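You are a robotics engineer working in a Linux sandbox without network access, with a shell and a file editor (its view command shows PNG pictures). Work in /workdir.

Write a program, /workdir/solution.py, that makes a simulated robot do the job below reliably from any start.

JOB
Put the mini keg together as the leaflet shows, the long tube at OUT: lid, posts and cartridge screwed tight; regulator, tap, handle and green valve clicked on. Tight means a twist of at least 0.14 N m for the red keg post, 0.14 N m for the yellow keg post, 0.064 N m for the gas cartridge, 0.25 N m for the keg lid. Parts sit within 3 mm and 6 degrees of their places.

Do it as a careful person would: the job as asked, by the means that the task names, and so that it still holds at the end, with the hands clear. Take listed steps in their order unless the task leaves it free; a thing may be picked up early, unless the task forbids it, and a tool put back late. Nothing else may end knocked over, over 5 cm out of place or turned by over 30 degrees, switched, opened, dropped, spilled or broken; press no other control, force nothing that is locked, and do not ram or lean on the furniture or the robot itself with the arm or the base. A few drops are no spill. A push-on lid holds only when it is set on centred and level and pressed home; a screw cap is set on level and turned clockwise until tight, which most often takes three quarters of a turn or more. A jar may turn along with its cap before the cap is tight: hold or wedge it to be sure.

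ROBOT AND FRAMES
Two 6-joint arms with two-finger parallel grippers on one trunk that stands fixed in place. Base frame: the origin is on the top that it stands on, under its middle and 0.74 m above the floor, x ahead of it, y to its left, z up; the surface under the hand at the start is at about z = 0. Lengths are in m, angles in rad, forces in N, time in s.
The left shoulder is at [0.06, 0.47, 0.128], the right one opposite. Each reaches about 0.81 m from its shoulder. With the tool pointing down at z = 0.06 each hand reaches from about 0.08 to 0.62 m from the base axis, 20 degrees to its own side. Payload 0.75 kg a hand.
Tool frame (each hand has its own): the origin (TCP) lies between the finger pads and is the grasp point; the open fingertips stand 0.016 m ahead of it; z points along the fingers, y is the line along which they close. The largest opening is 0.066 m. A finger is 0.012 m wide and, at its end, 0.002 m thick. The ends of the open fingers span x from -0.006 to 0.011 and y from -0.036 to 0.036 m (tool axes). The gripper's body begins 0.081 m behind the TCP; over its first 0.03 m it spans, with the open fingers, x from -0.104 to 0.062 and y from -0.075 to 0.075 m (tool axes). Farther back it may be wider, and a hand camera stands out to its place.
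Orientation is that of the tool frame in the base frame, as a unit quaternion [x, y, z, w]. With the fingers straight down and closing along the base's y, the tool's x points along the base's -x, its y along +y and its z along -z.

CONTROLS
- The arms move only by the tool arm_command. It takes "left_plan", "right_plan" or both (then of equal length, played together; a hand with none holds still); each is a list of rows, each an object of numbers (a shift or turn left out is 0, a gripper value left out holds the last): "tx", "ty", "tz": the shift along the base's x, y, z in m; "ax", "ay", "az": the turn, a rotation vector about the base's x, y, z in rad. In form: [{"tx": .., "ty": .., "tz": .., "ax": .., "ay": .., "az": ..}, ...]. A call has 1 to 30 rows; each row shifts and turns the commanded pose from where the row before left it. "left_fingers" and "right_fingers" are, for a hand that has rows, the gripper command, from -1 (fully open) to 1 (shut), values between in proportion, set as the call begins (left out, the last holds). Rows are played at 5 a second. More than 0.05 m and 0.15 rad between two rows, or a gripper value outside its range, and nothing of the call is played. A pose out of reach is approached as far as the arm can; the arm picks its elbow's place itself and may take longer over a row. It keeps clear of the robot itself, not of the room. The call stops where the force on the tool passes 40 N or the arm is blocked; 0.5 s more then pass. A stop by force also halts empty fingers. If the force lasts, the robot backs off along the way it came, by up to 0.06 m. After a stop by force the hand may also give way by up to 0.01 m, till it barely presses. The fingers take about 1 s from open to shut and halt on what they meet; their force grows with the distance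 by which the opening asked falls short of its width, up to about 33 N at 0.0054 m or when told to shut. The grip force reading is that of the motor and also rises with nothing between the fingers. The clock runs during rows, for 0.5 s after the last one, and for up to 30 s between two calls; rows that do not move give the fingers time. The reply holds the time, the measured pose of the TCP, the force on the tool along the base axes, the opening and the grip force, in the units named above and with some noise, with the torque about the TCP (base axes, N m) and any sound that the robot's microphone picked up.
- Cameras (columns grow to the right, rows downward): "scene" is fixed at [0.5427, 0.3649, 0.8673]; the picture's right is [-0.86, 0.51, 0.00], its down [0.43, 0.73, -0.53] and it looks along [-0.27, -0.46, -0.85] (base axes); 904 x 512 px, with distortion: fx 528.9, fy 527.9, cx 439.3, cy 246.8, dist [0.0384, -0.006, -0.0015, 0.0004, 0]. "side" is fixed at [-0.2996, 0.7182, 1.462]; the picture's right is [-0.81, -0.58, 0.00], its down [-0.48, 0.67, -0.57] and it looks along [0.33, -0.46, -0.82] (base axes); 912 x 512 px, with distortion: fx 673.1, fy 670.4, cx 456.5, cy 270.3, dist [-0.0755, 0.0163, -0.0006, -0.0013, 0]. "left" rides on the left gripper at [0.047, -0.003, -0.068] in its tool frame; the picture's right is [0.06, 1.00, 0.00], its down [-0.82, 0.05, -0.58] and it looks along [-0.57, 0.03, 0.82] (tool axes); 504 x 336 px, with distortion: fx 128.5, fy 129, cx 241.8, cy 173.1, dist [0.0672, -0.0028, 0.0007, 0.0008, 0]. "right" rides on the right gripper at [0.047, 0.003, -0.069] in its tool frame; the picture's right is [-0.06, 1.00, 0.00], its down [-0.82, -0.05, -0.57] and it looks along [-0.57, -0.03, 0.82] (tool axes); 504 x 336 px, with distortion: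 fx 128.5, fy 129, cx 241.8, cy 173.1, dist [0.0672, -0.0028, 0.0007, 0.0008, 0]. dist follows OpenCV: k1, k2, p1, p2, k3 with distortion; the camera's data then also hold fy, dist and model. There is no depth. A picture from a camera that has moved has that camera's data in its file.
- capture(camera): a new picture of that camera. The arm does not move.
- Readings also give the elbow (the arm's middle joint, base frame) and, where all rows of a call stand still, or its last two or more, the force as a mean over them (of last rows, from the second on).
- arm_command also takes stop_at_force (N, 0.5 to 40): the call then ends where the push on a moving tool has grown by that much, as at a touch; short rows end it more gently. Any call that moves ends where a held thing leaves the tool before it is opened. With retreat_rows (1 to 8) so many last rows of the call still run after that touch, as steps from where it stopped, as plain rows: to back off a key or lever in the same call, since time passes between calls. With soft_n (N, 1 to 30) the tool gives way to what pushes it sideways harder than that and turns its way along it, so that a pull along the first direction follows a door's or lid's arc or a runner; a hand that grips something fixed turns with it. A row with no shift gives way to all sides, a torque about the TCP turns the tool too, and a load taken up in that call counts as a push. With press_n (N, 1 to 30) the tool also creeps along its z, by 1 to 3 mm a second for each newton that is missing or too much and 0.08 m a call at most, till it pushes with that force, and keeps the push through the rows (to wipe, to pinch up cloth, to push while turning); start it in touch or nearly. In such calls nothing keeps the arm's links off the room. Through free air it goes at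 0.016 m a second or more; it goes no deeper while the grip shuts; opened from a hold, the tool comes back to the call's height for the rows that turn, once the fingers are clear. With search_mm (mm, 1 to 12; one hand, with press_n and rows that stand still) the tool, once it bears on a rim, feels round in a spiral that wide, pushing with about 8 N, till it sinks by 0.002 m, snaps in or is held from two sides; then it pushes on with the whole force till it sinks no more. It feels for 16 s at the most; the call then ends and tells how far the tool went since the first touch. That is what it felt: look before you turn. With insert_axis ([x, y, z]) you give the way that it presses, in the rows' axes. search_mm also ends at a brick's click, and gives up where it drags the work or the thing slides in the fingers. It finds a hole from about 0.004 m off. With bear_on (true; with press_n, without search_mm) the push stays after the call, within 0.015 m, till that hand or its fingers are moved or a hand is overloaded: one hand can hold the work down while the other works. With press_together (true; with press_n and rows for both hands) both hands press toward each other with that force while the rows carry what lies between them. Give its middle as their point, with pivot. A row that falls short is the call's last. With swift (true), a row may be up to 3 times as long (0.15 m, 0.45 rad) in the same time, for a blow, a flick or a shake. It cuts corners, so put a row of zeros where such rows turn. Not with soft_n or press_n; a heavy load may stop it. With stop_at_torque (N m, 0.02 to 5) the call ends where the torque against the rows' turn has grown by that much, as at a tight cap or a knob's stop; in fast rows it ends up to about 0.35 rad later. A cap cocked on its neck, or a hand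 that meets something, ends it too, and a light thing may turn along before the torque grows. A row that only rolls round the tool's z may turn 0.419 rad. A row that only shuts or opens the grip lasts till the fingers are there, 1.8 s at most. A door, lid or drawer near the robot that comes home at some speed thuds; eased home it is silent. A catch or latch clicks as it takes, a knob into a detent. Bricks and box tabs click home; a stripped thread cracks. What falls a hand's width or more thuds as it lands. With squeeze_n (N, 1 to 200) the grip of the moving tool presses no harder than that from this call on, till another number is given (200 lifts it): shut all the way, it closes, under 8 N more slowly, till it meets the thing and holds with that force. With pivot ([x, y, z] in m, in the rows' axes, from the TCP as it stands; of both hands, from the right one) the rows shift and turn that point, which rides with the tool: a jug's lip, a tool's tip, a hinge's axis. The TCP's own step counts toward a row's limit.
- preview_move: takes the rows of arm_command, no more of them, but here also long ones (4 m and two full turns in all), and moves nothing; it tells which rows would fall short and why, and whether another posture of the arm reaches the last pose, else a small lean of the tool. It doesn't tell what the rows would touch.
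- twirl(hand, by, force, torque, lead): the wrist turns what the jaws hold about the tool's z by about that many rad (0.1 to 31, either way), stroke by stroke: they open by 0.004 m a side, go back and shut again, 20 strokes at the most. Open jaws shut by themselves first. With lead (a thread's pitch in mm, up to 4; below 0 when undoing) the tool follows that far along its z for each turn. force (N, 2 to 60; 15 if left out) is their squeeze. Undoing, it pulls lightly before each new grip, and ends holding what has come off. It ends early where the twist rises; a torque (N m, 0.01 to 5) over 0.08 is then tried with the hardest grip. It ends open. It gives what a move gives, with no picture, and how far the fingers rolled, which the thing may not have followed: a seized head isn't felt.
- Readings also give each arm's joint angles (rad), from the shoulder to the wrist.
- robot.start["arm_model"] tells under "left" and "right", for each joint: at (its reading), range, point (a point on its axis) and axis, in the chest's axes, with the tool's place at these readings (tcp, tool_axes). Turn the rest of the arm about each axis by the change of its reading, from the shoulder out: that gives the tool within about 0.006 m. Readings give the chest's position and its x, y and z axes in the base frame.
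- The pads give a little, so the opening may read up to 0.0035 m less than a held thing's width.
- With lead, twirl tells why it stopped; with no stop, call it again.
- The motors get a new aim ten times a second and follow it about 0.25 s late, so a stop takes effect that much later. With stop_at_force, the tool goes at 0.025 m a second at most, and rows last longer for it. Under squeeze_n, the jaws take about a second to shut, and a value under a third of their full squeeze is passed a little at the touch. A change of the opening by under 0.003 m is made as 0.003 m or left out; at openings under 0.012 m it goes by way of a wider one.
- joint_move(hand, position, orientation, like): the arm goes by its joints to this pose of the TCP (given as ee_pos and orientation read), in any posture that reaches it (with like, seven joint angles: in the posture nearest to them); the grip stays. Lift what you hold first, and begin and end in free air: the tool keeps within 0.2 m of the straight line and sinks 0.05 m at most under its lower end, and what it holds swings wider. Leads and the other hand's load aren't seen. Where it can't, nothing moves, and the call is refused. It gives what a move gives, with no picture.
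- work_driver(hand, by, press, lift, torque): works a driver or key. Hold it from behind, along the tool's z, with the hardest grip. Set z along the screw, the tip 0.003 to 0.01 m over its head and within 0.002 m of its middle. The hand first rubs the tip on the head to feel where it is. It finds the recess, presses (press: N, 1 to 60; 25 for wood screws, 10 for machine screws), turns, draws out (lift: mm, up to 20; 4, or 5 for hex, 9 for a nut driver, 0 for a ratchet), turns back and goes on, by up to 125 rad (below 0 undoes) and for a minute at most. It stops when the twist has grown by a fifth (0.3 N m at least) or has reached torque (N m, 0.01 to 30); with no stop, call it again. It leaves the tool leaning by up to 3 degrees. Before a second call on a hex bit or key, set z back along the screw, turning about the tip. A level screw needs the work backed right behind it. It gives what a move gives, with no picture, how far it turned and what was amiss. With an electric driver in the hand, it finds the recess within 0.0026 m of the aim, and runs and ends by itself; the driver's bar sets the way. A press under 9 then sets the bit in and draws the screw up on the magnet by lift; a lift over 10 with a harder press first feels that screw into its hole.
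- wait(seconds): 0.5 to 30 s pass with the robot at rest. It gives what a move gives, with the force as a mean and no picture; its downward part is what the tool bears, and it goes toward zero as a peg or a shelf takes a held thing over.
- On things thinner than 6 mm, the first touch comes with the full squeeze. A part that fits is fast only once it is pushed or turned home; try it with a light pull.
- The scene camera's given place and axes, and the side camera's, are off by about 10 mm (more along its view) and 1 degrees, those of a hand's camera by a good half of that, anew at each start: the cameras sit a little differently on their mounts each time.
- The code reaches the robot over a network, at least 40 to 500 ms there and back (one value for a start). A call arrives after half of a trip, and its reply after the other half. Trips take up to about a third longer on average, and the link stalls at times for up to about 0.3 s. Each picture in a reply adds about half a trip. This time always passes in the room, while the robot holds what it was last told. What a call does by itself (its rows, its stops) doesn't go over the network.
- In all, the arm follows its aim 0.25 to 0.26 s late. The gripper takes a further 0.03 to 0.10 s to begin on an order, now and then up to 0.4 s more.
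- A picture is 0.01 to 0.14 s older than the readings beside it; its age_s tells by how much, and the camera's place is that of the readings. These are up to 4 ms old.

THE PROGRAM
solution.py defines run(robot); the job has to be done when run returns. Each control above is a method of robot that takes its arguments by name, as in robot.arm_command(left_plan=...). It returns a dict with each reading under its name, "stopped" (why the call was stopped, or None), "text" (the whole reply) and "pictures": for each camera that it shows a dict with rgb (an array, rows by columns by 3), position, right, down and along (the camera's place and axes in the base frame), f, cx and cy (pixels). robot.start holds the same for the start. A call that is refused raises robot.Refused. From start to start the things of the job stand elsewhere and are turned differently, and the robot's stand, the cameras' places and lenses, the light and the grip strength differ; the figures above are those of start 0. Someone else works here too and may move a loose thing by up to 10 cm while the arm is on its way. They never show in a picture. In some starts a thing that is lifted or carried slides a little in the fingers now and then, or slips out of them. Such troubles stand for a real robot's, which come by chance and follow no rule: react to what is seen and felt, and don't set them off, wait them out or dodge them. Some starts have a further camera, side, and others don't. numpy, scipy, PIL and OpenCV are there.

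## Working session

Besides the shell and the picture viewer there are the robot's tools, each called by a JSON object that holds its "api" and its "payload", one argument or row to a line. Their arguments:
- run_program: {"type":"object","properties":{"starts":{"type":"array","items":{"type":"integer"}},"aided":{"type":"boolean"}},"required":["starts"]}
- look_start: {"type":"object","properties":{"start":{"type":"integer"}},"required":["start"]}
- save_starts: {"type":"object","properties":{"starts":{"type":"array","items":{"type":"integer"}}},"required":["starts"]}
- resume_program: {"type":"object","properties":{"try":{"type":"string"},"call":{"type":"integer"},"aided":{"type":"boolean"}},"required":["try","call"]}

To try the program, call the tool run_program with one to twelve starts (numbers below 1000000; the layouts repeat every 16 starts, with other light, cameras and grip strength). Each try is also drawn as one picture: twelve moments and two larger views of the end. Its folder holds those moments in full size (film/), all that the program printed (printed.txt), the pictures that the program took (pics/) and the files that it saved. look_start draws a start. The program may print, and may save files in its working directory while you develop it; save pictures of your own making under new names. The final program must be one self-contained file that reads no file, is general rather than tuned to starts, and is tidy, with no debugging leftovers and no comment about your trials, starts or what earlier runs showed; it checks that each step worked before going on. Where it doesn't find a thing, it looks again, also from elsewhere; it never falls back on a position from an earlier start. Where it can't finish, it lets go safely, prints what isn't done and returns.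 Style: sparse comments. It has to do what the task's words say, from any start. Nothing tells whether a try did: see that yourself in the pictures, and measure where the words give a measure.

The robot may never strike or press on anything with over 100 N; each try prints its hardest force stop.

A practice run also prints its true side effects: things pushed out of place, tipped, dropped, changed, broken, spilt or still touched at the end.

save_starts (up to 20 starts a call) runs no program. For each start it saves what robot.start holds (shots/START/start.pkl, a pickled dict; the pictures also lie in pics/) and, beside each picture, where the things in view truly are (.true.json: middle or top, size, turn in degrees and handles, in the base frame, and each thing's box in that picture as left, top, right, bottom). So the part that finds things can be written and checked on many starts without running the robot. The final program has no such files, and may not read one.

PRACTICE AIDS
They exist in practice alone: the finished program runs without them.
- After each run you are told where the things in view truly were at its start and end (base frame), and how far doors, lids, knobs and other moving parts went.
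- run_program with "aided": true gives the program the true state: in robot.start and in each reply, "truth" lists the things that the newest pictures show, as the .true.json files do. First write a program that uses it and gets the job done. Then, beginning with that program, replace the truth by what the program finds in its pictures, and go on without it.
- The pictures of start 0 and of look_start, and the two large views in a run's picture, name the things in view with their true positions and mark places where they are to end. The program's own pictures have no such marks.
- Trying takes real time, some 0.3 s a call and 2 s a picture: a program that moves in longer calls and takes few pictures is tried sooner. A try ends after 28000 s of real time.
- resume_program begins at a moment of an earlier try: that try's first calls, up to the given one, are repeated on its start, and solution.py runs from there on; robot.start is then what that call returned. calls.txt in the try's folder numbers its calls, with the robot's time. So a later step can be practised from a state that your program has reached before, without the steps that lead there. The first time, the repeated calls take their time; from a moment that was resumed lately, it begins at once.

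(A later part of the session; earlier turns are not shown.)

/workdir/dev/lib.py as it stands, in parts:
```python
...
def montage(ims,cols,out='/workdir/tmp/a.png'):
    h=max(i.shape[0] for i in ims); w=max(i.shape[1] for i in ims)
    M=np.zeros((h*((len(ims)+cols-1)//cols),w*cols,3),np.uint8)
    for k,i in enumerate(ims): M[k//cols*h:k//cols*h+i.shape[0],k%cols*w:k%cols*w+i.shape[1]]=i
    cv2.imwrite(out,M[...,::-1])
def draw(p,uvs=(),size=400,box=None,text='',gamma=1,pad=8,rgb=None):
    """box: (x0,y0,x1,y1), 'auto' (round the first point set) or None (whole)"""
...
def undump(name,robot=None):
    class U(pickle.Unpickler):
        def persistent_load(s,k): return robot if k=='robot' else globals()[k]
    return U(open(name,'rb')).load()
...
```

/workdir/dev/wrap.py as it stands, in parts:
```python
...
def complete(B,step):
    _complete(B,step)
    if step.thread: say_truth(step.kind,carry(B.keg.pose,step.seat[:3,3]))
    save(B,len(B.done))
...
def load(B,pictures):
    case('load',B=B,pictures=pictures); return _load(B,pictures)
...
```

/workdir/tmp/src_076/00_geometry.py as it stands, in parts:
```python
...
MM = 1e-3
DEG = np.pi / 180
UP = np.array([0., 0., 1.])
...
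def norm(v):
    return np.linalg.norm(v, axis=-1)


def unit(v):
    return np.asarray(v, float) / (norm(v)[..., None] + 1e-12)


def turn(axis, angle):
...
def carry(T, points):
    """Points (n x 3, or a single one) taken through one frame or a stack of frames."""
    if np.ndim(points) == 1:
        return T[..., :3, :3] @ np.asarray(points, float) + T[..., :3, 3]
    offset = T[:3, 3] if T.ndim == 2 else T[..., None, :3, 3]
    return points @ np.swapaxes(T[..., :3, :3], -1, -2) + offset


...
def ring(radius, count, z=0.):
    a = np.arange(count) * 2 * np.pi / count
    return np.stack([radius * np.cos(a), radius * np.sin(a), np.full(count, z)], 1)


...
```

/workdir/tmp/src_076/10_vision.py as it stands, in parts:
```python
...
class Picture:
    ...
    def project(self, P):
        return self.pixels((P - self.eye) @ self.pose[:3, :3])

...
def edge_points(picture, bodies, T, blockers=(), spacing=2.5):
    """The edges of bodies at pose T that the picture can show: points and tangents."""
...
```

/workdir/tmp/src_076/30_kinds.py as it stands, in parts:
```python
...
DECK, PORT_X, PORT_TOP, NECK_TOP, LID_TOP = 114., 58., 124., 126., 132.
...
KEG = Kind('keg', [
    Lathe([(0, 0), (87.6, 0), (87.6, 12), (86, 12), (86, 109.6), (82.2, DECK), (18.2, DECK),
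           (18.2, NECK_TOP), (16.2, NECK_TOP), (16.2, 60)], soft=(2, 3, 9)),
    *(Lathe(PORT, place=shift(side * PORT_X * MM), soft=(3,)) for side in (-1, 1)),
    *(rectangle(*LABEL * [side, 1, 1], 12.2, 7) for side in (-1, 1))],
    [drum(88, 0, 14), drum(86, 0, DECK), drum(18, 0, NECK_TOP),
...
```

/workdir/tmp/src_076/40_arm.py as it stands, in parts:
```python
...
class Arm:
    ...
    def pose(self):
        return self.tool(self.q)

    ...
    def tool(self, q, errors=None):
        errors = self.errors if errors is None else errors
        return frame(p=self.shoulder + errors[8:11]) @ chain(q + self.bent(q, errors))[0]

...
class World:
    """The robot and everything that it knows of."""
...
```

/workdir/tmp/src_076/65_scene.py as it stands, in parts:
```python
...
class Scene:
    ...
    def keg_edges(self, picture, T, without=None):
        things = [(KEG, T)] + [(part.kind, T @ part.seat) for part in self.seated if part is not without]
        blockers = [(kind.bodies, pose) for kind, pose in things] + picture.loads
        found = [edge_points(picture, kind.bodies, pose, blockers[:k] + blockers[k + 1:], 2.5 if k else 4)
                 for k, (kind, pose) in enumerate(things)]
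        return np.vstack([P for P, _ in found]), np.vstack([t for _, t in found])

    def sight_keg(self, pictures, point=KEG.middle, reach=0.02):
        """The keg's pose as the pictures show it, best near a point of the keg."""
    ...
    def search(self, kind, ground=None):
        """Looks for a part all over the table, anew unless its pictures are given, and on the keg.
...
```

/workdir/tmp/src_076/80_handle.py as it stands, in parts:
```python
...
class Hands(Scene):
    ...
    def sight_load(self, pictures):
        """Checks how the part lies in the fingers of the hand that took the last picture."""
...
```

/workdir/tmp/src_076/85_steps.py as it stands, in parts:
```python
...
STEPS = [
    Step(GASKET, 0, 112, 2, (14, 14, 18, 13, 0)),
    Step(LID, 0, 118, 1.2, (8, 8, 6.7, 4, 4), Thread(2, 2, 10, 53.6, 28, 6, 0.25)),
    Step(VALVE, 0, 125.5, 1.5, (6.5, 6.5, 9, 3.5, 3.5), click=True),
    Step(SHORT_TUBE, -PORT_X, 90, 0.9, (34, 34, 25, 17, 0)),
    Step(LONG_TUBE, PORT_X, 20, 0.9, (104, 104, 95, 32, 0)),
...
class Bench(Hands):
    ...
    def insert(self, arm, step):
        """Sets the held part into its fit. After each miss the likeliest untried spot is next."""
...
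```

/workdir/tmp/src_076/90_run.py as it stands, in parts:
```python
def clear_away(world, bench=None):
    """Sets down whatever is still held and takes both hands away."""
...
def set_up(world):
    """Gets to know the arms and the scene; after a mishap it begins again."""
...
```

```bash
cd /workdir && cat > solution.py <<'E'
import sys; sys.path.insert(0,'/workdir/dev')
import wrap
from wrap import *
@guarded
def run(robot):
    os.system('cp -r /workdir/src src')
    world=World(robot); B=set_up(world)
    try:
        for step in STEPS[:5]: B.complete(step)
    except Trouble as e: print('Stopped',e)
    clear_away(world,B)
E
sed -n 40,120p dev/lib.py | cut -c1-220; cat dev/cases.py | cut -c1-220
```

```text
            pickle.dump((name,k,lean),s.f); s.f.flush(); s.last=r
            if r.get('truth'): s.truth=r['truth']
            if r.get('stopped'): print('  [stop]',s.n,name,r['stopped'])
            return r
        return call
def tape(run):
    f=open(f'{run}/tape.pkl','rb'); out=[]
    while True:
        try: out.append(pickle.load(f))
        except Exception: return out
def unpack(r):
    r=dict(r); r['pictures']={c:{**p,'rgb':cv2.imdecode(p['rgb'],1)} for c,p in r['pictures'].items()}; return r
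class Replay:
    class Refused(Exception): pass
    def __init__(s,run,n=0): s.T=tape(run); s.start=s.T[0][2]; s.n=n
    def __getattr__(s,name):
        if name.startswith('__'): raise AttributeError(name)
        def call(**k):
            s.n+=1; n,_,r=s.T[s.n]
            assert n==name,(s.n,n,name)
            if 'refused' in r: raise s.Refused(r['refused'])
            if r.get('truth'): s.truth=r['truth']
            return unpack(r)
        return call
class _P(pickle.Pickler):
    def persistent_id(s,o):
        if isinstance(o,(Tape,Replay)): return 'robot'
        if isinstance(o,Kind):
            for k,v in globals().items():
                if v is o: return k
    def reducer_override(s,o):
        if isinstance(o,Picture):
            d={k:v for k,v in o.__dict__.items() if k not in('cache','rgb','free')}
            return _pic,(cv2.imencode('.png',o.rgb)[1],cv2.imencode('.png',o.free)[1]),d
        return NotImplemented
def _pic(rgb,free):
    p=Picture.__new__(Picture); p.rgb=cv2.imdecode(rgb,1); p.free=cv2.imdecode(free,0); return p
def dump(o,name): _P(open(name,'wb')).dump(o)
def undump(name,robot=None):
    class U(pickle.Unpickler):
        def persistent_load(s,k): return robot if k=='robot' else globals()[k]
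    return U(open(name,'rb')).load()
def truths(start):
    out={}
    for f in glob.glob(f'/workdir/shots/{start%16}/pics/*.true.json'):
        for t in json.load(open(f))['things']: out[t['name'],tuple(t['centre'])]=t
    return list(out.values())
def start_no(): return int(os.getcwd().split('start')[-1].split('_')[0])

NAMES={'lid gasket':GASKET,'keg lid':LID,'relief valve':VALVE,'short dip tube':SHORT_TUBE,'long dip tube':LONG_TUBE,'poppet valve':POPPET,'red keg post':RED_POST,'yellow keg post':YELLOW_POST,'gas regulator':REGULATOR,'t

# ---- debugging hooks
SHOWN=[0]; ROBOT=[None]
def note(*words):
    out=[]
    for x in words:
        if isinstance(x,np.ndarray) and x.ndim: out.append('['+' '.join(f'{v:.1f}' for v in x.ravel())+']')
        elif isinstance(x,(float,np.floating,np.ndarray)): out.append(f'{float(x):.2f}')
        else: out.append(str(x))
    open('log.txt','a').write(f'{getattr(ROBOT[0],"n",0):4} '+' '.join(out)+'\n')
def shown(name,picture,*fits):
    os.makedirs('my',exist_ok=True); SHOWN[0]+=1
    uvs=[picture.project(edge_points(picture,k.bodies,T,spacing=4)[0]) for k,T in fits]
    k,T=fits[0]; u=picture.project(carry(T,k.skin if hasattr(k,'skin') else KEG.bodies[0].corners())); lo,hi=u.min(0),u.max(0); r=max((hi-lo).max()/2+14,32); c=(lo+hi)/2; box=np.r_[c-r,c+r]
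    n=getattr(ROBOT[0],"n",0)
    im=np.hstack([draw(picture,(),300,box,f'{n} {name}'),draw(picture,uvs,300,box)])
    cv2.imwrite(f'my/{n:04}_{name}.png',im[...,::-1])
def truth_of(kind,near=None):
    tr=[t for t in getattr(ROBOT[0],'truth',[]) if NAMES.get(t['name']) is kind or (kind is KEG and t['name']=='mini keg')]
    if near is not None: tr.sort(key=lambda t:norm(near-t['centre']))
    return tr[0] if tr else None
def say_truth(kind,near=None):
    t=truth_of(kind,near); k=truth_of(KEG)
    if t and k:
        rel=turn(Z,-k['yaw']*DEG)@(np.array(t['centre'])-[*k['centre'][:2],0])
        note('TRUTH',kind.name,rel*1e3,'yaw',t['yaw'],'tilt',t['tilt'],'keg',np.array(k['centre'])*1e3,k['yaw'],k['tilt'],{a:b for a,b in t.items() if a not in('name','centre','size','yaw','tilt','box','foot_top_z')} or 
    else: note('TRUTH none',kind.name,t)
Solid.bore=-1.
def guarded(f):
    def run(robot):
        robot=ROBOT[0]=Tape(robot)
"""cases.py RUN [from k]: replays a run (LIBSRC = its source) and dumps the inputs of aim and sits"""
import sys; sys.path.insert(0,'/workdir/dev')
import lib
from lib import *
run=glob.glob('/workdir/runs/'+sys.argv[1]+'*')[0]; out='/workdir/tmp/cases/'+os.path.basename(run); os.makedirs(out,exist_ok=True); os.chdir(out)
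lib.shown=lambda *a:None
R=ROBOT[0]=Replay(run); _sits=Bench.sits; _load=Bench.sight_load
def sits(B,part,step,pictures):
    dump(dict(B=B,part=part,k=STEPS.index(step),pictures=pictures,truth=R.truth),f'{R.n:04}_sits.pkl'); return _sits(B,part,step,pictures)
def load(B,pictures):
    dump(dict(B=B,pictures=pictures,truth=R.truth),f'{R.n:04}_load.pkl'); return _load(B,pictures)
Bench.sits=sits; Bench.sight_load=load
for k in range(13):
    S=undump(f'{run}/state{k}.pkl',R); R.n=S['n']; S['w'].robot=R
    try: S['B'].complete(STEPS[k])
    except Exception as e: print(run,k,R.n,repr(e)[:100])
```

{"api": "run_program", "payload": {
  "starts": [148],
  "aided": true
}}

```text
start 148: the program ran to its end; ended at 1374 s after 890 calls; force stops 1, the hardest at 42 N; side effects: none; picture: runs/078_start148/film.png
truly, at the start (base frame, m): mini keg middle [0.275, -0.119, 0.063], turned -89.0 degrees; short dip tube middle [0.265, 0.059, 0.018], turned 92.0 degrees; long dip tube middle [0.422, 0.062, 0.057], turned -94.0 degrees; poppet valve middle [0.348, 0.068, 0.013], turned 28.0 degrees; poppet valve middle [0.355, -0.274, 0.013], turned 34.0 degrees; lid gasket middle [0.419, -0.117, 0.003], turned -6.0 degrees; keg lid middle [0.276, -0.36, 0.007], turned 94.0 degrees; relief valve middle [0.471, -0.145, 0.009], turned -13.0 degrees; red keg post middle [0.287, 0.012, 0.017], turned -77.0 degrees; yellow keg post middle [0.129, -0.141, 0.013], turned -153.0 degrees; gas regulator middle [0.537, 0.115, 0.014], turned -112.0 degrees; tap coupler middle [0.173, -0.357, 0.01], turned -161.0 degrees; tap handle middle [0.296, -0.453, 0.011], turned 177.0 degrees; gas cartridge middle [0.128, -0.037, 0.009], turned 179.0 degrees; pear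 brew jar middle [0.432, 0.532, 0.061], turned -90.0 degrees; red plug middle [0.381, 0.431, 0.007], turned -180.0 degrees
truly, at the end (base frame, m): mini keg middle [0.276, -0.124, 0.063], turned -90.0 degrees; short dip tube middle [0.277, -0.066, 0.108], turned 83.0 degrees; long dip tube middle [0.276, -0.182, 0.073], turned -48.0 degrees; poppet valve middle [0.348, 0.068, 0.013], turned 28.0 degrees; poppet valve middle [0.355, -0.274, 0.013], turned 34.0 degrees; lid gasket middle [0.276, -0.125, 0.115], turned 35.0 degrees; keg lid middle [0.276, -0.124, 0.125], turned -99.0 degrees; relief valve middle [0.276, -0.123, 0.137], turned 163.0 degrees; red keg post middle [0.339, -0.004, 0.017], turned -77.0 degrees; yellow keg post middle [0.129, -0.141, 0.013], turned -153.0 degrees; gas regulator middle [0.537, 0.115, 0.014], turned -112.0 degrees; tap coupler middle [0.173, -0.357, 0.01], turned -161.0 degrees; tap handle middle [0.296, -0.453, 0.011], turned 177.0 degrees; gas cartridge middle [0.128, -0.037, 0.009], turned 179.0 degrees; pear brew jar middle [0.432, 0.532, 0.061], turned -90.0 degrees; white plug middle [0.309, 0.431, 0.006], turned -180.0 degrees
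  [stop] 377 arm_command stopped in row 1 (right hand): the force on the tool changed by as much as was asked; the commanded pose now lies on the row's line, as far along as the tool got
  [stop] 405 arm_command stopped in row 1 (right hand): the force on the tool changed by as much as was asked; the commanded pose now lies on the row's line, as far along as the tool got
  [stop] 409 arm_command stopped in row 2 (right hand): the force on the tool passed its limit at 42 N (the readings are from after the stop); the commanded pose is now the measured one
```

```bash
cd /workdir && cp tmp/built_076.py solution.py && awk '/==== long tube/{f=1} f' runs/078_start148/log.txt | grep -v -E " (keg|touch|room) " | cut -c1-200 | head -70
```

```text
 475 ==== long tube right cost 1.66 lean -37.50 depth 8.00 at [0.0 -0.0 84.0] yaw 150.00
 478 fit 0.75 0.70 [0.2 2.0 -1.2 -0.6 0.5 0.2]
 480 fit 0.58 0.45 [-0.8 -0.9 0.3 -1.2 -0.5 -0.1]
 482 fit 0.67 0.56 [-0.2 -0.8 1.1 -0.9 -0.6 1.2]
 488 shut 6.40 7.60 32.30
 490 load 1 0.70 [-0.4 -0.1 0.8 -3.7 -7.4 -3.1] slid 0.71 [-0.5 -0.1 1.1 -4.2 -9.8 -4.0] 6.40
 491 watch 4.81 [47.1 129.4 116.0] 48.85
 494 load 2 0.53 [0.3 -0.1 1.0 9.9 15.6 5.3] slid 0.53 [0.2 -0.2 1.3 11.0 16.2 5.6] 6.40
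 497 load 2 0.55 [-0.1 -0.2 1.9 17.2 2.1 12.5] slid 0.58 [-0.2 -0.3 2.1 19.3 3.5 12.7] 6.40
 508 try [0.0 0.0] from [0.1 0.8 108.0] to [-0.0 -0.1 105.3] mouth 104.00 [-2.8 -1.4 3.5] False
 516 load 2 0.58 [-0.0 0.1 1.4 -1.2 2.5 -0.9] slid 0.59 [-0.8 -0.3 2.2 -7.9 4.0 -5.7] 6.40
 537 try [0.0 0.0] from [-0.2 -0.5 108.5] to [-0.3 0.6 105.7] mouth 104.00 [-1.6 -1.8 9.1] False
 543 load 2 0.55 [-0.0 -0.2 2.0 13.4 1.3 10.0] slid 0.56 [-0.1 -0.3 2.2 15.9 3.5 11.5] 6.40
 561 try [0.2 -0.2] from [1.1 -1.0 107.7] to [0.5 -0.5 105.1] mouth 104.00 [-1.8 -2.8 3.3] False
 565 load 2 0.50 [-0.1 -0.3 2.0 20.2 -1.7 16.1] slid 0.53 [-0.2 -0.4 2.2 21.5 -1.4 16.8] 6.40
 578 try [-0.5 -0.2] from [-1.2 -0.2 108.5] to [-0.8 0.0 105.4] mouth 104.00 [-2.4 -1.3 2.2] False
 581 load 2 0.58 [-0.0 0.1 1.1 2.6 -3.0 2.1] slid 0.58 [-0.1 0.1 1.3 2.0 -4.6 1.7] 6.40
 606 try [1.0 0.5] from [0.6 0.2 107.6] to [0.9 1.4 106.2] mouth 104.00 [0.3 0.1 15.9] False
 610 load 2 0.52 [0.2 -0.0 1.5 7.2 0.7 5.4] slid 0.52 [0.1 -0.1 1.8 7.8 0.4 5.9] 6.40
 632 try [0.2 -1.0] from [0.1 -1.6 108.0] to [0.7 -0.1 105.6] mouth 104.00 [-1.2 -2.6 4.8] False
 637 load 2 0.62 [0.2 -0.2 1.8 16.4 2.1 11.8] slid 0.62 [0.2 -0.3 2.0 16.9 2.3 12.2] 6.40
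 656 try [-0.8 -1.2] from [-2.2 -1.5 108.9] to [-0.3 -0.8 105.3] mouth 104.00 [-2.7 -1.2 2.2] False
 659 load 2 0.58 [0.0 -0.1 1.5 14.3 1.4 10.7] slid 0.59 [-0.1 -0.2 1.8 14.8 1.8 11.0] 6.30
 677 try [-1.2 1.2] from [-1.9 1.6 107.5] to [-2.0 1.2 105.9] mouth 104.00 [-3.0 -1.4 2.8] False
 681 load 2 0.42 [0.2 -0.1 1.4 14.7 8.9 9.5] slid 0.43 [0.1 -0.1 1.3 15.0 8.8 9.3] 6.30
 689 try [1.5 -1.0] from [1.4 -0.9 108.4] to [1.9 -1.1 105.9] mouth 104.00 [-2.5 -1.9 2.5] False
 693 load 2 0.52 [-0.1 -0.1 1.5 16.0 -1.6 12.5] slid 0.55 [-0.1 -0.1 1.3 16.2 -1.1 12.7] 6.40
 693 upright 1.63
 709 try [-1.0 -1.5] from [-2.6 -1.8 110.4] to [-1.7 -1.7 101.7] mouth 104.00 [0.1 -1.7 2.9] False
 712 load 2 0.52 [0.0 -0.1 1.7 21.4 3.7 15.0] slid 0.54 [-0.1 -0.1 1.9 22.3 4.3 15.2] 6.60
 732 try [-0.2 1.8] from [0.5 1.7 109.2] to [-0.7 1.8 105.7] mouth 104.00 [-2.2 -1.9 6.6] False
 735 load 2 0.57 [-0.1 0.0 1.5 8.3 -3.3 6.8] slid 0.57 [-0.2 -0.0 1.6 8.4 -3.3 6.9] 6.40
 753 try [0.2 -2.0] from [1.5 -1.3 108.3] to [0.2 -1.4 105.6] mouth 104.00 [0.3 -1.2 7.1] False
 757 TROUBLE the long tube does not go in
 767 load 1 0.75 [-0.2 0.0 -0.1 6.9 -10.8 6.0] slid 0.76 [-0.3 0.1 -0.2 3.1 -17.9 3.6] 6.40
 768 SHORT [0.5 -0.3 6.9] 13.00
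 779 look long tube [390.6 -380.2 12.4] 0.59 0.44 [392.4 -379.3 1.4] 0.03 err [-3, 1, -4] tilt 89
 779 ==== long tube right cost 4.03 lean -67.50 depth 13.50 at [0.0 -0.0 84.0] yaw 225.00
 781 fit 0.55 0.40 [-0.9 1.1 0.6 -0.7 -0.7 26.5]
 783 fit 0.56 0.43 [-0.0 -0.1 -0.0 -0.2 -0.2 -18.3]
 785 fit 0.51 0.39 [-2.0 2.2 -0.0 -0.1 -0.1 -1.0]
 788 SHORT [2.3 -2.7 4.5] 13.00
 791 shut 6.60 7.60 32.00
 793 load 1 0.58 [0.4 -0.3 -1.2 7.3 -22.7 31.0] slid 0.64 [1.5 -0.1 -4.1 7.9 -9.4 31.5] 6.60
 795 watch 5.21 [68.8 119.2 116.0] 55.67
 798 load 2 0.67 [1.3 -0.1 -2.8 34.3 70.2 19.7] slid 0.68 [1.7 -0.2 -3.6 39.7 81.7 17.1] 6.40
 801 load 2 0.52 [0.6 -0.2 -1.4 19.1 52.1 20.5] slid 0.65 [1.2 -0.2 -2.2 36.0 74.5 17.7] 6.40
 811 try [0.0 0.0] from [-0.4 0.2 107.9] to [0.0 0.4 105.4] mouth 104.00 [-0.5 -1.4 4.6] False
 815 load 2 0.63 [1.0 -0.1 -2.4 30.6 63.7 19.2] slid 0.63 [1.3 -0.1 -2.8 34.8 70.3 18.6] 6.40
 842 try [0.0 -0.2] from [1.0 0.1 109.1] to [-0.3 0.8 105.9] mouth 104.00 [-4.5 -0.9 10.9] False
 846 load 2 0.56 [1.2 0.1 -3.9 21.6 45.1 21.8] slid 0.61 [1.9 0.1 -5.3 32.2 64.2 17.9] 6.40
 846 upright 2.19
 874 try [0.0 -0.5] from [-1.1 -0.6 108.6] to [0.2 0.2 92.0] mouth 104.00 [-2.4 0.2 1.8] True
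 876 load 2 0.54 [1.0 -0.1 -3.5 17.3 37.2 18.5] slid 0.60 [1.8 0.0 -4.8 26.6 56.7 17.1] 6.60
 876 IN seen [0.6 -0.2 91.8]
 877 sink 19.91 [0.3 1.8 -18.9] [-1.2 0.1 2.9]
 878 sink 39.82 [-0.4 1.6 -39.8] [-0.4 0.8 1.0]
 879 sink 59.73 [-1.5 1.4 -59.6] [-0.3 2.5 2.7]
 884 flange 0.87 0.35 [-2.1 -3.3 0.0]
 884 SAVED 5 t 1360.90
```

```bash
cd /workdir && cat > tmp/v148.py <<'E'
import sys; sys.path.insert(0,'/workdir/dev')
import lib
from lib import *
run=glob.glob('/workdir/runs/'+sys.argv[1]+'*')[0]
lib.note=lambda *a:None
ims=[]
for n in sys.argv[2:]:
    C=undump(f'{run}/cases/{int(n):04}_load.pkl'); B=C['B']; B.__class__=Bench; P=C['pictures']
    arm=P[-1].arm; fit=B.sight_load(P); keg=B.sight_keg([P[-1]],arm.load.seat[:3,3])
    port=carry(keg,[PORT_X*MM,0,PORT_TOP*MM])
    print(n,[ (t['name'],t['centre'],t['yaw'],t['tilt']) for t in C['truth'] if t['name'] in('long dip tube','mini keg')], 'est mid-port',(carry(fit.pose,LONG_TUBE.middle)-port)*1e3,'foot-port',(fit.pose[:3,3]-port)*1e3, 'tool y',P[-1].tool[:3,1],'eyes',[np.round((p.eye-port)*1e3) for p in P])
    for p in P:
        uv=p.project(edge_points(p,LONG_TUBE.bodies,fit.pose,spacing=4)[0]); kv=p.project(edge_points(p,KEG.bodies,keg,spacing=2.5)[0])
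        c=p.project(port+UP*0.004); r=20; box=np.r_[c-r,c+r]
        ims+= [draw(p,(),260,box,n),draw(p,[uv,kv],260,box)]
        c=p.project(port+UP*0.05); r=70; box=np.r_[c-r,c+r]
        ims+= [draw(p,[uv,kv],260,box)]
montage(ims,6)
E
python tmp/v148.py 078_start148 497 543 610 801 | cut -c1-420
```

```text
497 [('mini keg', [0.276, -0.124, 0.063], -90.0, 0), ('long dip tube', [0.277, -0.18, 0.184], -35.0, 1)] est mid-port [ 0.0226 -1.6746 60.7957] foot-port [ 0.586  -2.6015  7.8068] tool y [0.5079 0.8614 0.0081] eyes [array([ 49., 129., 115.]), array([ 12.,  -3., 156.])]
543 [('mini keg', [0.276, -0.124, 0.063], -90.0, 0), ('long dip tube', [0.278, -0.182, 0.184], -35.0, 1)] est mid-port [ 0.2144 -3.7359 61.5594] foot-port [ 0.6865 -4.7302  8.5708] tool y [0.4946 0.8691 0.0013] eyes [array([ 50., 127., 114.]), array([ 13.,  -5., 157.])]
610 [('mini keg', [0.276, -0.124, 0.063], -90.0, 0), ('long dip tube', [0.28, -0.181, 0.185], -35.0, 1)] est mid-port [ 2.9965 -2.495  62.1212] foot-port [ 3.8299 -3.3131  9.134 ] tool y [ 0.4938  0.8696 -0.0002] eyes [array([ 50., 127., 112.]), array([ 15.,  -3., 157.])]
801 [('mini keg', [0.276, -0.124, 0.063], -90.0, 0), ('long dip tube', [0.277, -0.181, 0.185], -63.0, 1)] est mid-port [-0.6946 -1.1276 62.3073] foot-port [ 0.1855 -1.5408  9.3163] tool y [0.7331 0.6801 0.0026] eyes [array([ 68., 116., 116.]), array([ 34., -32., 150.])]
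```

View /workdir/tmp/a.png

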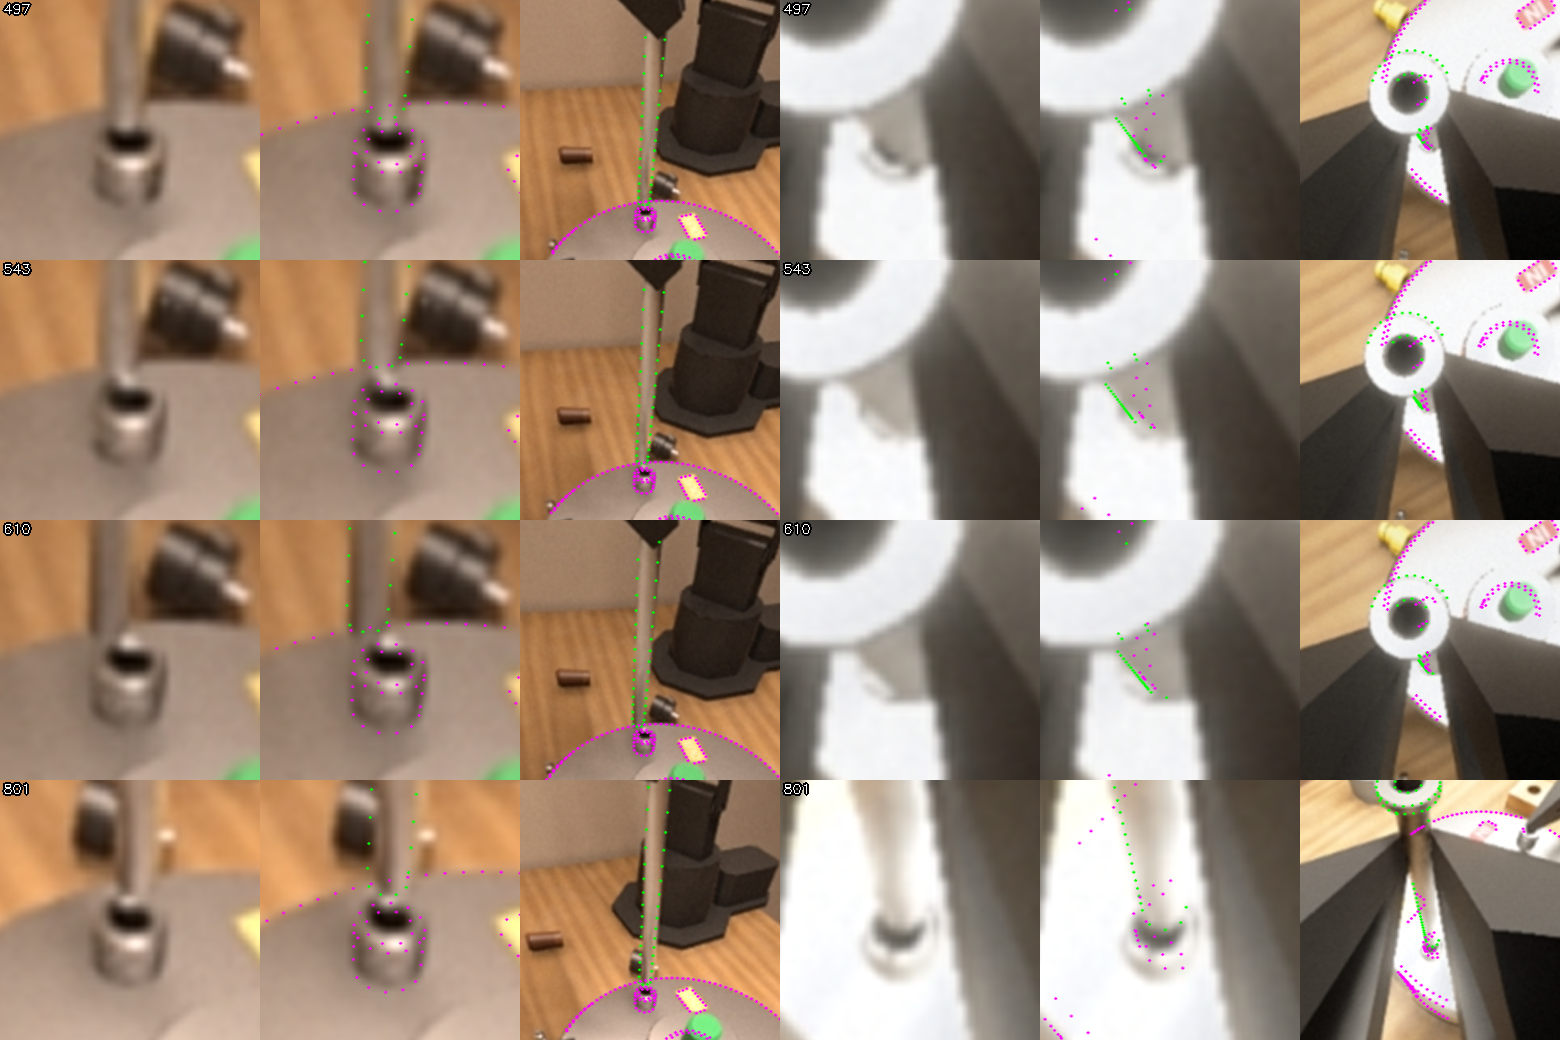

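```bash
cd /workdir && cat > tmp/v148b.py <<'E'
import sys; sys.path.insert(0,'/workdir/dev')
import lib
from lib import *
run=glob.glob('/workdir/runs/'+sys.argv[1]+'*')[0]
lib.note=lambda *a:None
ims=[]
for n in sys.argv[2:]:
    C=undump(f'{run}/cases/{int(n):04}_load.pkl'); B=C['B']; B.__class__=Bench; P=C['pictures']
    arm=P[-1].arm; k0=B.keg.pose; fit=B.sight_load(P); keg=B.sight_keg([P[-1]],arm.load.seat[:3,3])
    port=carry(keg,[PORT_X*MM,0,PORT_TOP*MM])
    tk=[t for t in C['truth'] if t['name']=='mini keg'][0]
    print(n,'keg est',keg[:3,3]*1e3,'tilt',keg[:2,2]/DEG,'yaw',np.arctan2(keg[1,0],keg[0,0])/DEG,'port',port*1e3,'before',carry(k0,[PORT_X*MM,0,PORT_TOP*MM])*1e3,'tube axis',fit.pose[:2,2]/DEG,'mid',carry(fit.pose,LONG_TUBE.middle)*1e3)
    p=P[-1]
    rings=p.project(np.vstack([carry(keg,ring(r*MM,30,z*MM)+[PORT_X*MM,0,0]) for r,z in((7,124),(4.7,124))]))
    foot=p.project(carry(fit.pose,ring(3.8*MM,30)))
    c=p.project(port); r=16; box=np.r_[c-r,c+r]
    ims+=[draw(p,(),330,box,n,gamma=2),draw(p,[foot,rings],330,box,gamma=2)]
    kv=p.project(B.keg_edges(p,keg)[0]); lo,hi=kv.min(0),kv.max(0); r=(hi-lo).max()/2+5; c=(lo+hi)/2
    ims+=[draw(p,[kv],330,np.r_[c-r,c+r],gamma=1.5)]
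    p=P[0]; kv=p.project(B.keg_edges(p,keg)[0]); lo,hi=kv.min(0),kv.max(0); r=(hi-lo).max()/2+5; c=(lo+hi)/2
    ims+=[draw(p,[kv],330,np.r_[c-r,c+r])]
montage(ims,4)
E
python tmp/v148b.py 078_start148 497 681 801 | cut -c1-320
```

```text
497 keg est [ 272.2518 -122.5484   -1.8711] tilt [-0.2993  0.6003] yaw -90.1860756134178 port [ 271.4157 -179.2458  122.7271] before [ 272.2091 -180.5988  124.    ] tube axis [-0.6091  1.002 ] mid [ 271.4383 -180.9204  183.5228]
681 keg est [ 272.4958 -122.521    -1.8918] tilt [-0.6573  0.5852] yaw -90.4572576589167 port [ 270.6104 -179.2497  122.6807] before [ 272.2016 -180.6095  124.    ] tube axis [0.6066 0.5387] mid [ 270.7584 -177.7444  185.2487]
801 keg est [ 271.7289 -120.3462   -2.4163] tilt [-0.1892 -0.021 ] yaw -90.07422540465113 port [ 271.2442 -178.3916  121.5615] before [ 271.6035 -178.4816  124.    ] tube axis [-0.9514  0.4467] mid [ 270.5496 -179.5192  183.8688]
```

View /workdir/tmp/a.png

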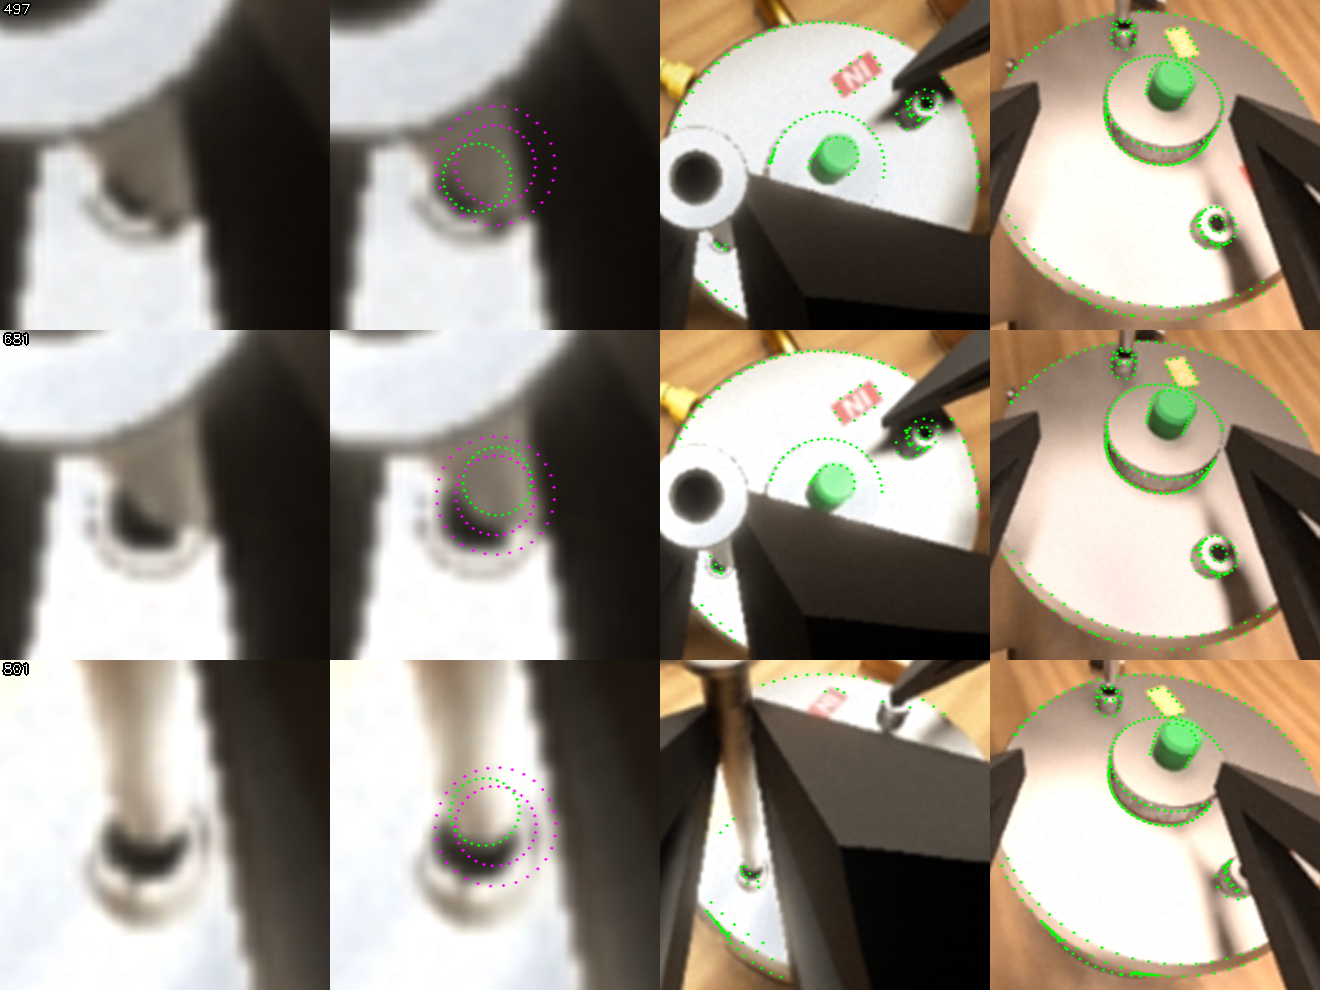

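```bash
cd /workdir
cat > tmp/tries.py <<'E'
import glob,re,collections,sys
S=collections.defaultdict(list)
for f in sorted(glob.glob('/workdir/runs/0[67]*/log.txt')):
    if int(f.split('/')[3][:3])<int(sys.argv[1]): continue
    cur=None;n=0
    for l in open(f):
        m=re.search(r'==== (.*?) (left|right)',l)
        if m: cur=m[1]
        if ' try ' in l: n+=1
        if 'SAVED' in l and cur: S[cur].append((n,f.split('/')[3])); n=0; cur=None
for k,v in S.items():
    print(k,len(v),sorted(collections.Counter(n for n,_ in v).items()),[f'{r}:{n}' for n,r in v if n>6])
E
python tmp/tries.py 64 | cut -c1-330
```

```text
gasket 32 [(1, 32)] []
lid 32 [(1, 32)] []
green valve 32 [(1, 31), (2, 1)] []
short tube 32 [(1, 26), (2, 2), (3, 2), (5, 1), (7, 1)] ['075_start131:7']
long tube 32 [(1, 22), (2, 6), (3, 1), (10, 1), (15, 1), (37, 1)] ['064_start101:37', '064_start99:10', '078_start148:15']
poppet 62 [(1, 53), (2, 5), (3, 1), (4, 2), (5, 1)] []
red post 31 [(1, 20), (2, 9), (4, 2)] []
yellow post 29 [(1, 21), (2, 7), (3, 1)] []
regulator 28 [(1, 25), (2, 2), (3, 1)] []
tap 28 [(1, 21), (2, 5), (5, 1), (10, 1)] ['064_start98:10']
cartridge 28 [(1, 21), (2, 6), (3, 1)] []
handle 28 [(1, 17), (2, 5), (3, 2), (4, 4)] []
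```

```bash
cd /workdir && ls -d runs/*/cases | wc -l && nproc && cat > tmp/bias.py <<'E'
import sys; sys.path.insert(0,'/workdir/dev')
import lib
from lib import *
import multiprocessing as mp
lib.note=lambda *a:None
def files(run):
    out=[];cur=None
    for l in open(run+'/log.txt'):
        if '==== ' in l: cur='long tube' in l
        if cur and ' load 2 ' in l: out.append(f'{run}/cases/{int(l.split()[0]):04}_load.pkl')
    return [f for f in out if os.path.exists(f)]
def one(f):
    try:
        C=undump(f); B=C['B']; B.__class__=Bench; P=C['pictures']; arm=P[-1].arm
        tk=[t for t in C['truth'] if t['name']=='mini keg'][0]; tt=[t for t in C['truth'] if t['name']=='long dip tube'][0]
    except Exception as e: return None
    if tt['centre'][2]<0.178: return None
    keg=B.sight_keg([P[-1]],arm.load.seat[:3,3]); fit=B.sight_load(P)
    port=carry(keg,[PORT_X*MM,0,PORT_TOP*MM]); R=turn(Z,tk['yaw']*DEG)
    true=np.array(tt['centre'])-(np.array([*tk['centre'][:2],0])+R@[PORT_X*MM,0,PORT_TOP*MM])
    err=(carry(fit.pose,LONG_TUBE.middle)-port-true)*1e3
    w=unit((P[0].eye-port)*[1,1,0])
    return f.split('/')[3],int(os.path.basename(f)[:4]),err@w,err@np.cross(UP,w),err@R[:,0],err[2],np.arctan2(w@R[:,1],w@R[:,0])/DEG,arm.plan.lean/DEG,arm.side
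if __name__=='__main__':
    F=sum((files(r[:-6])[:5] for r in sorted(glob.glob('/workdir/runs/*/cases'))),[])
    with mp.Pool(4) as p: out=[o for o in p.map(one,F) if o]
    for r in dict.fromkeys(o[0] for o in out):
        o=[x for x in out if x[0]==r]; a=np.array([x[2:8] for x in o]).mean(0)
        print(r,len(o),'along %.1f across %.1f radial %.1f z %.1f  az %.0f lean %.0f'%tuple(a),o[0][8])
E
time python tmp/bias.py 2>&1 | cut -c1-200
```

```text
69
2
048_start64 2 along 1.5 across 0.4 radial 1.5 z -3.5  az 0 lean -52 left
048_start65 2 along 0.1 across 2.8 radial 2.3 z 1.9  az -122 lean -52 right
048_start66 4 along 0.7 across -0.7 radial 0.9 z -2.1  az 22 lean -45 left
048_start67 2 along 0.7 across 1.1 radial 0.2 z -1.0  az -137 lean -52 right
048_start68 5 along -0.9 across 0.6 radial 0.7 z 1.2  az 159 lean 30 right
048_start69 2 along 2.5 across 0.1 radial 2.5 z 0.1  az -2 lean -52 left
050_start71 4 along -0.1 across 0.3 radial -0.2 z 0.3  az 14 lean -38 left
050_start72 4 along 0.6 across -0.4 radial 0.7 z -0.4  az 10 lean -45 left
050_start73 5 along 1.8 across -0.6 radial -1.3 z 0.9  az -116 lean -52 right
050_start74 2 along -0.0 across 0.4 radial -0.2 z -1.0  az 27 lean -52 left
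050_start75 5 along 0.8 across 0.5 radial 0.6 z 1.7  az 18 lean 30 left
051_start73 5 along 1.0 across 0.0 radial -0.4 z 0.9  az -116 lean -52 right
055_start73 4 along -0.4 across 0.2 radial 0.4 z 2.1  az -132 lean 52 right
059_start79 5 along -0.7 across -0.4 radial -0.7 z 0.4  az 3 lean -38 left
060_start73 3 along -0.5 across 1.4 radial 1.5 z 1.8  az -108 lean -52 right
061_start76 2 along -0.7 across 0.9 radial -0.9 z 3.8  az 16 lean 45 left
062_start80 2 along -0.0 across -0.3 radial 0.0 z -1.7  az 10 lean -45 left
062_start81 2 along 1.3 across 0.7 radial -0.1 z 0.5  az -124 lean -52 right
062_start83 5 along -0.5 across 3.6 radial 2.9 z 0.2  az -135 lean -45 right
062_start84 5 along -0.8 across 1.2 radial 0.8 z 1.7  az -180 lean 38 right
062_start85 5 along 3.3 across 0.1 radial -2.1 z -1.1  az -130 lean -60 right
063_start86 2 along -0.6 across -0.5 radial -0.1 z 3.3  az -123 lean 45 right
063_start87 2 along 1.1 across 0.2 radial -0.3 z 2.5  az 95 lean 38 left
063_start88 3 along -1.1 across -0.1 radial -1.0 z 3.3  az 19 lean 38 left
063_start89 2 along 2.2 across 0.1 radial -0.8 z 0.2  az -115 lean -52 right
063_start90 2 along -0.3 across -0.2 radial 0.2 z -1.6  az 86 lean -52 left
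063_start91 2 along 0.3 across -0.2 radial 0.4 z 1.7  az 17 lean 38 left
063_start93 2 along 0.5 across 0.4 radial 0.3 z 2.2  az 24 lean 45 left
064_start101 4 along -1.6 across 1.1 radial 0.4 z 2.0  az -67 lean -4 left
064_start108 2 along -1.5 across 0.6 radial -1.6 z 2.3  az 8 lean 45 left
064_start94 2 along -0.0 across 0.2 radial -0.1 z 1.8  az 3 lean 45 left
064_start95 2 along -0.8 across -0.3 radial -0.6 z 2.4  az 31 lean 45 left
064_start96 2 along 0.2 across 0.4 radial 0.2 z 2.0  az 11 lean 45 left
064_start97 3 along 2.7 across -0.8 radial -2.5 z -1.6  az -135 lean -52 right
064_start98 3 along -0.5 across 0.3 radial -0.5 z 1.9  az 4 lean 38 left
064_start99 5 along -2.2 across 1.1 radial 2.3 z 0.6  az -136 lean -45 right
066_start100 3 along -0.0 across 0.4 radial 0.2 z 1.7  az -140 lean 38 right
066_start102 2 along -1.4 across 0.8 radial 0.8 z 1.3  az 150 lean -45 right
066_start103 2 along 0.5 across 1.6 radial -0.0 z 1.9  az 16 lean 38 left
066_start104 2 along 1.2 across 0.9 radial 1.5 z 2.3  az -39 lean 38 left
066_start105 2 along -2.4 across 1.5 radial 1.4 z 1.1  az 153 lean -52 right
066_start106 2 along 0.4 across -0.1 radial 0.4 z -0.2  az 7 lean -52 left
066_start107 2 along 0.2 across -1.0 radial -0.5 z 2.9  az -42 lean 38 left
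066_start109 3 along 0.1 across 0.2 radial 0.1 z 2.6  az -23 lean 45 left
073_start120 2 along 1.0 across 0.5 radial 0.9 z 1.7  az -59 lean 38 left
073_start121 2 along -1.0 across 0.9 radial 0.5 z -0.3  az 155 lean -52 right
073_start128 2 along -0.0 across -0.2 radial -0.2 z 2.8  az -60 lean 45 left
073_start133 2 along -0.2 across -0.2 radial -0.3 z 1.9  az -60 lean 45 left
073_start134 3 along -1.3 across 1.8 radial 0.1 z 0.7  az 149 lean -45 right
075_start122 2 along 0.8 across 0.5 radial 0.7 z -0.8  az 7 lean -52 left
075_start123 2 along 0.3 across 0.2 radial 0.4 z 2.6  az -63 lean 38 left
075_start124 2 along 0.2 across -0.5 radial -0.5 z 0.0  az -84 lean -45 left
075_start125 2 along 0.6 across 0.8 radial 1.0 z 1.5  az -45 lean 38 left
075_start126 2 along 0.1 across 0.5 radial 0.4 z 1.9  az -46 lean 45 left
075_start127 2 along 0.5 across 0.4 radial 0.6 z 1.9  az -57 lean 45 left
075_start129 4 along -1.6 across 0.4 radial 1.6 z 0.9  az 178 lean -52 right
075_start130 2 along -0.4 across 0.5 radial 0.1 z 2.9  az -53 lean 45 left
075_start131 3 along -0.1 across -2.0 radial 1.0 z 3.7  az 153 lean 45 right
075_start132 2 along 0.1 across -0.8 radial -0.6 z 1.5  az -140 lean 38 right
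078_start148 5 along -3.1 across -0.1 radial 2.9 z 1.4  az 159 lean -38 right
real	0m34.401s
user	1m3.533s
sys	0m2.950s
```

```bash
cd /workdir && cat > tmp/peck.py <<'E'
import os; os.environ['OPENBLAS_NUM_THREADS']='1'
import numpy as np
n=lambda v:np.linalg.norm(v,axis=-1)
a=np.arange(-16,17)*.25; S=np.stack(np.meshgrid(a,a,indexing='ij'),-1).reshape(-1,2)
H=np.exp(-(n(S[:,None]-S)/1.2)**2).astype(np.float32)
def sim(sa,sc,keep,bias,rng):
    odds=(1+(S[:,0]/sa)**2+(S[:,1]/sc)**2)**-2.
    for k in range(12):
        land=S[(H@odds.astype(np.float32)).argmax()]+rng.normal(size=2)*.55
        if n(land+rng.normal(size=2)*.4-bias)<1.1: return k+1
        odds=odds*(1-keep*np.exp(-(n(S-land)/1.2)**2))
    return 13
for sa,sc,keep in ((1,1,.8),(2,1,.8),(2.5,1,.8),(3,1,.8),(3,1.3,.8),(2,2,.8),(4,1,.8)):
    rng=np.random.default_rng(0); B=rng.standard_t(4,(500,2))*[1.0,.5]
    r=np.array([sim(sa,sc,keep,b,rng) for b in B]); 
    f=[np.mean([sim(sa,sc,keep,np.array(b),rng)>12 for _ in range(80)]) for b in ((2,0),(3,0),(3.5,.5),(0,2),(2,1.5))]
    print(sa,sc,'mean %.2f first %.2f fail %.3f'%(r.mean(),(r==1).mean(),(r>12).mean()),np.round(f,2))
E
time python tmp/peck.py
```

```text
1 1 mean 3.56 first 0.39 fail 0.072 [0.14 0.74 0.95 0.15 0.51]
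2 1 mean 3.44 first 0.39 fail 0.068 [0.02 0.14 0.41 0.57 0.31]
2.5 1 mean 3.45 first 0.37 fail 0.076 [0.02 0.08 0.24 0.62 0.38]
3 1 mean 3.44 first 0.40 fail 0.070 [0.   0.04 0.25 0.72 0.32]
3 1.3 mean 3.44 first 0.41 fail 0.066 [0.01 0.05 0.34 0.6  0.29]
2 2 mean 3.60 first 0.40 fail 0.082 [0.11 0.54 0.75 0.16 0.21]
4 1 mean 3.36 first 0.44 fail 0.068 [0.   0.04 0.15 0.81 0.45]
real	0m4.726s
user	0m4.636s
sys	0m0.068s
```

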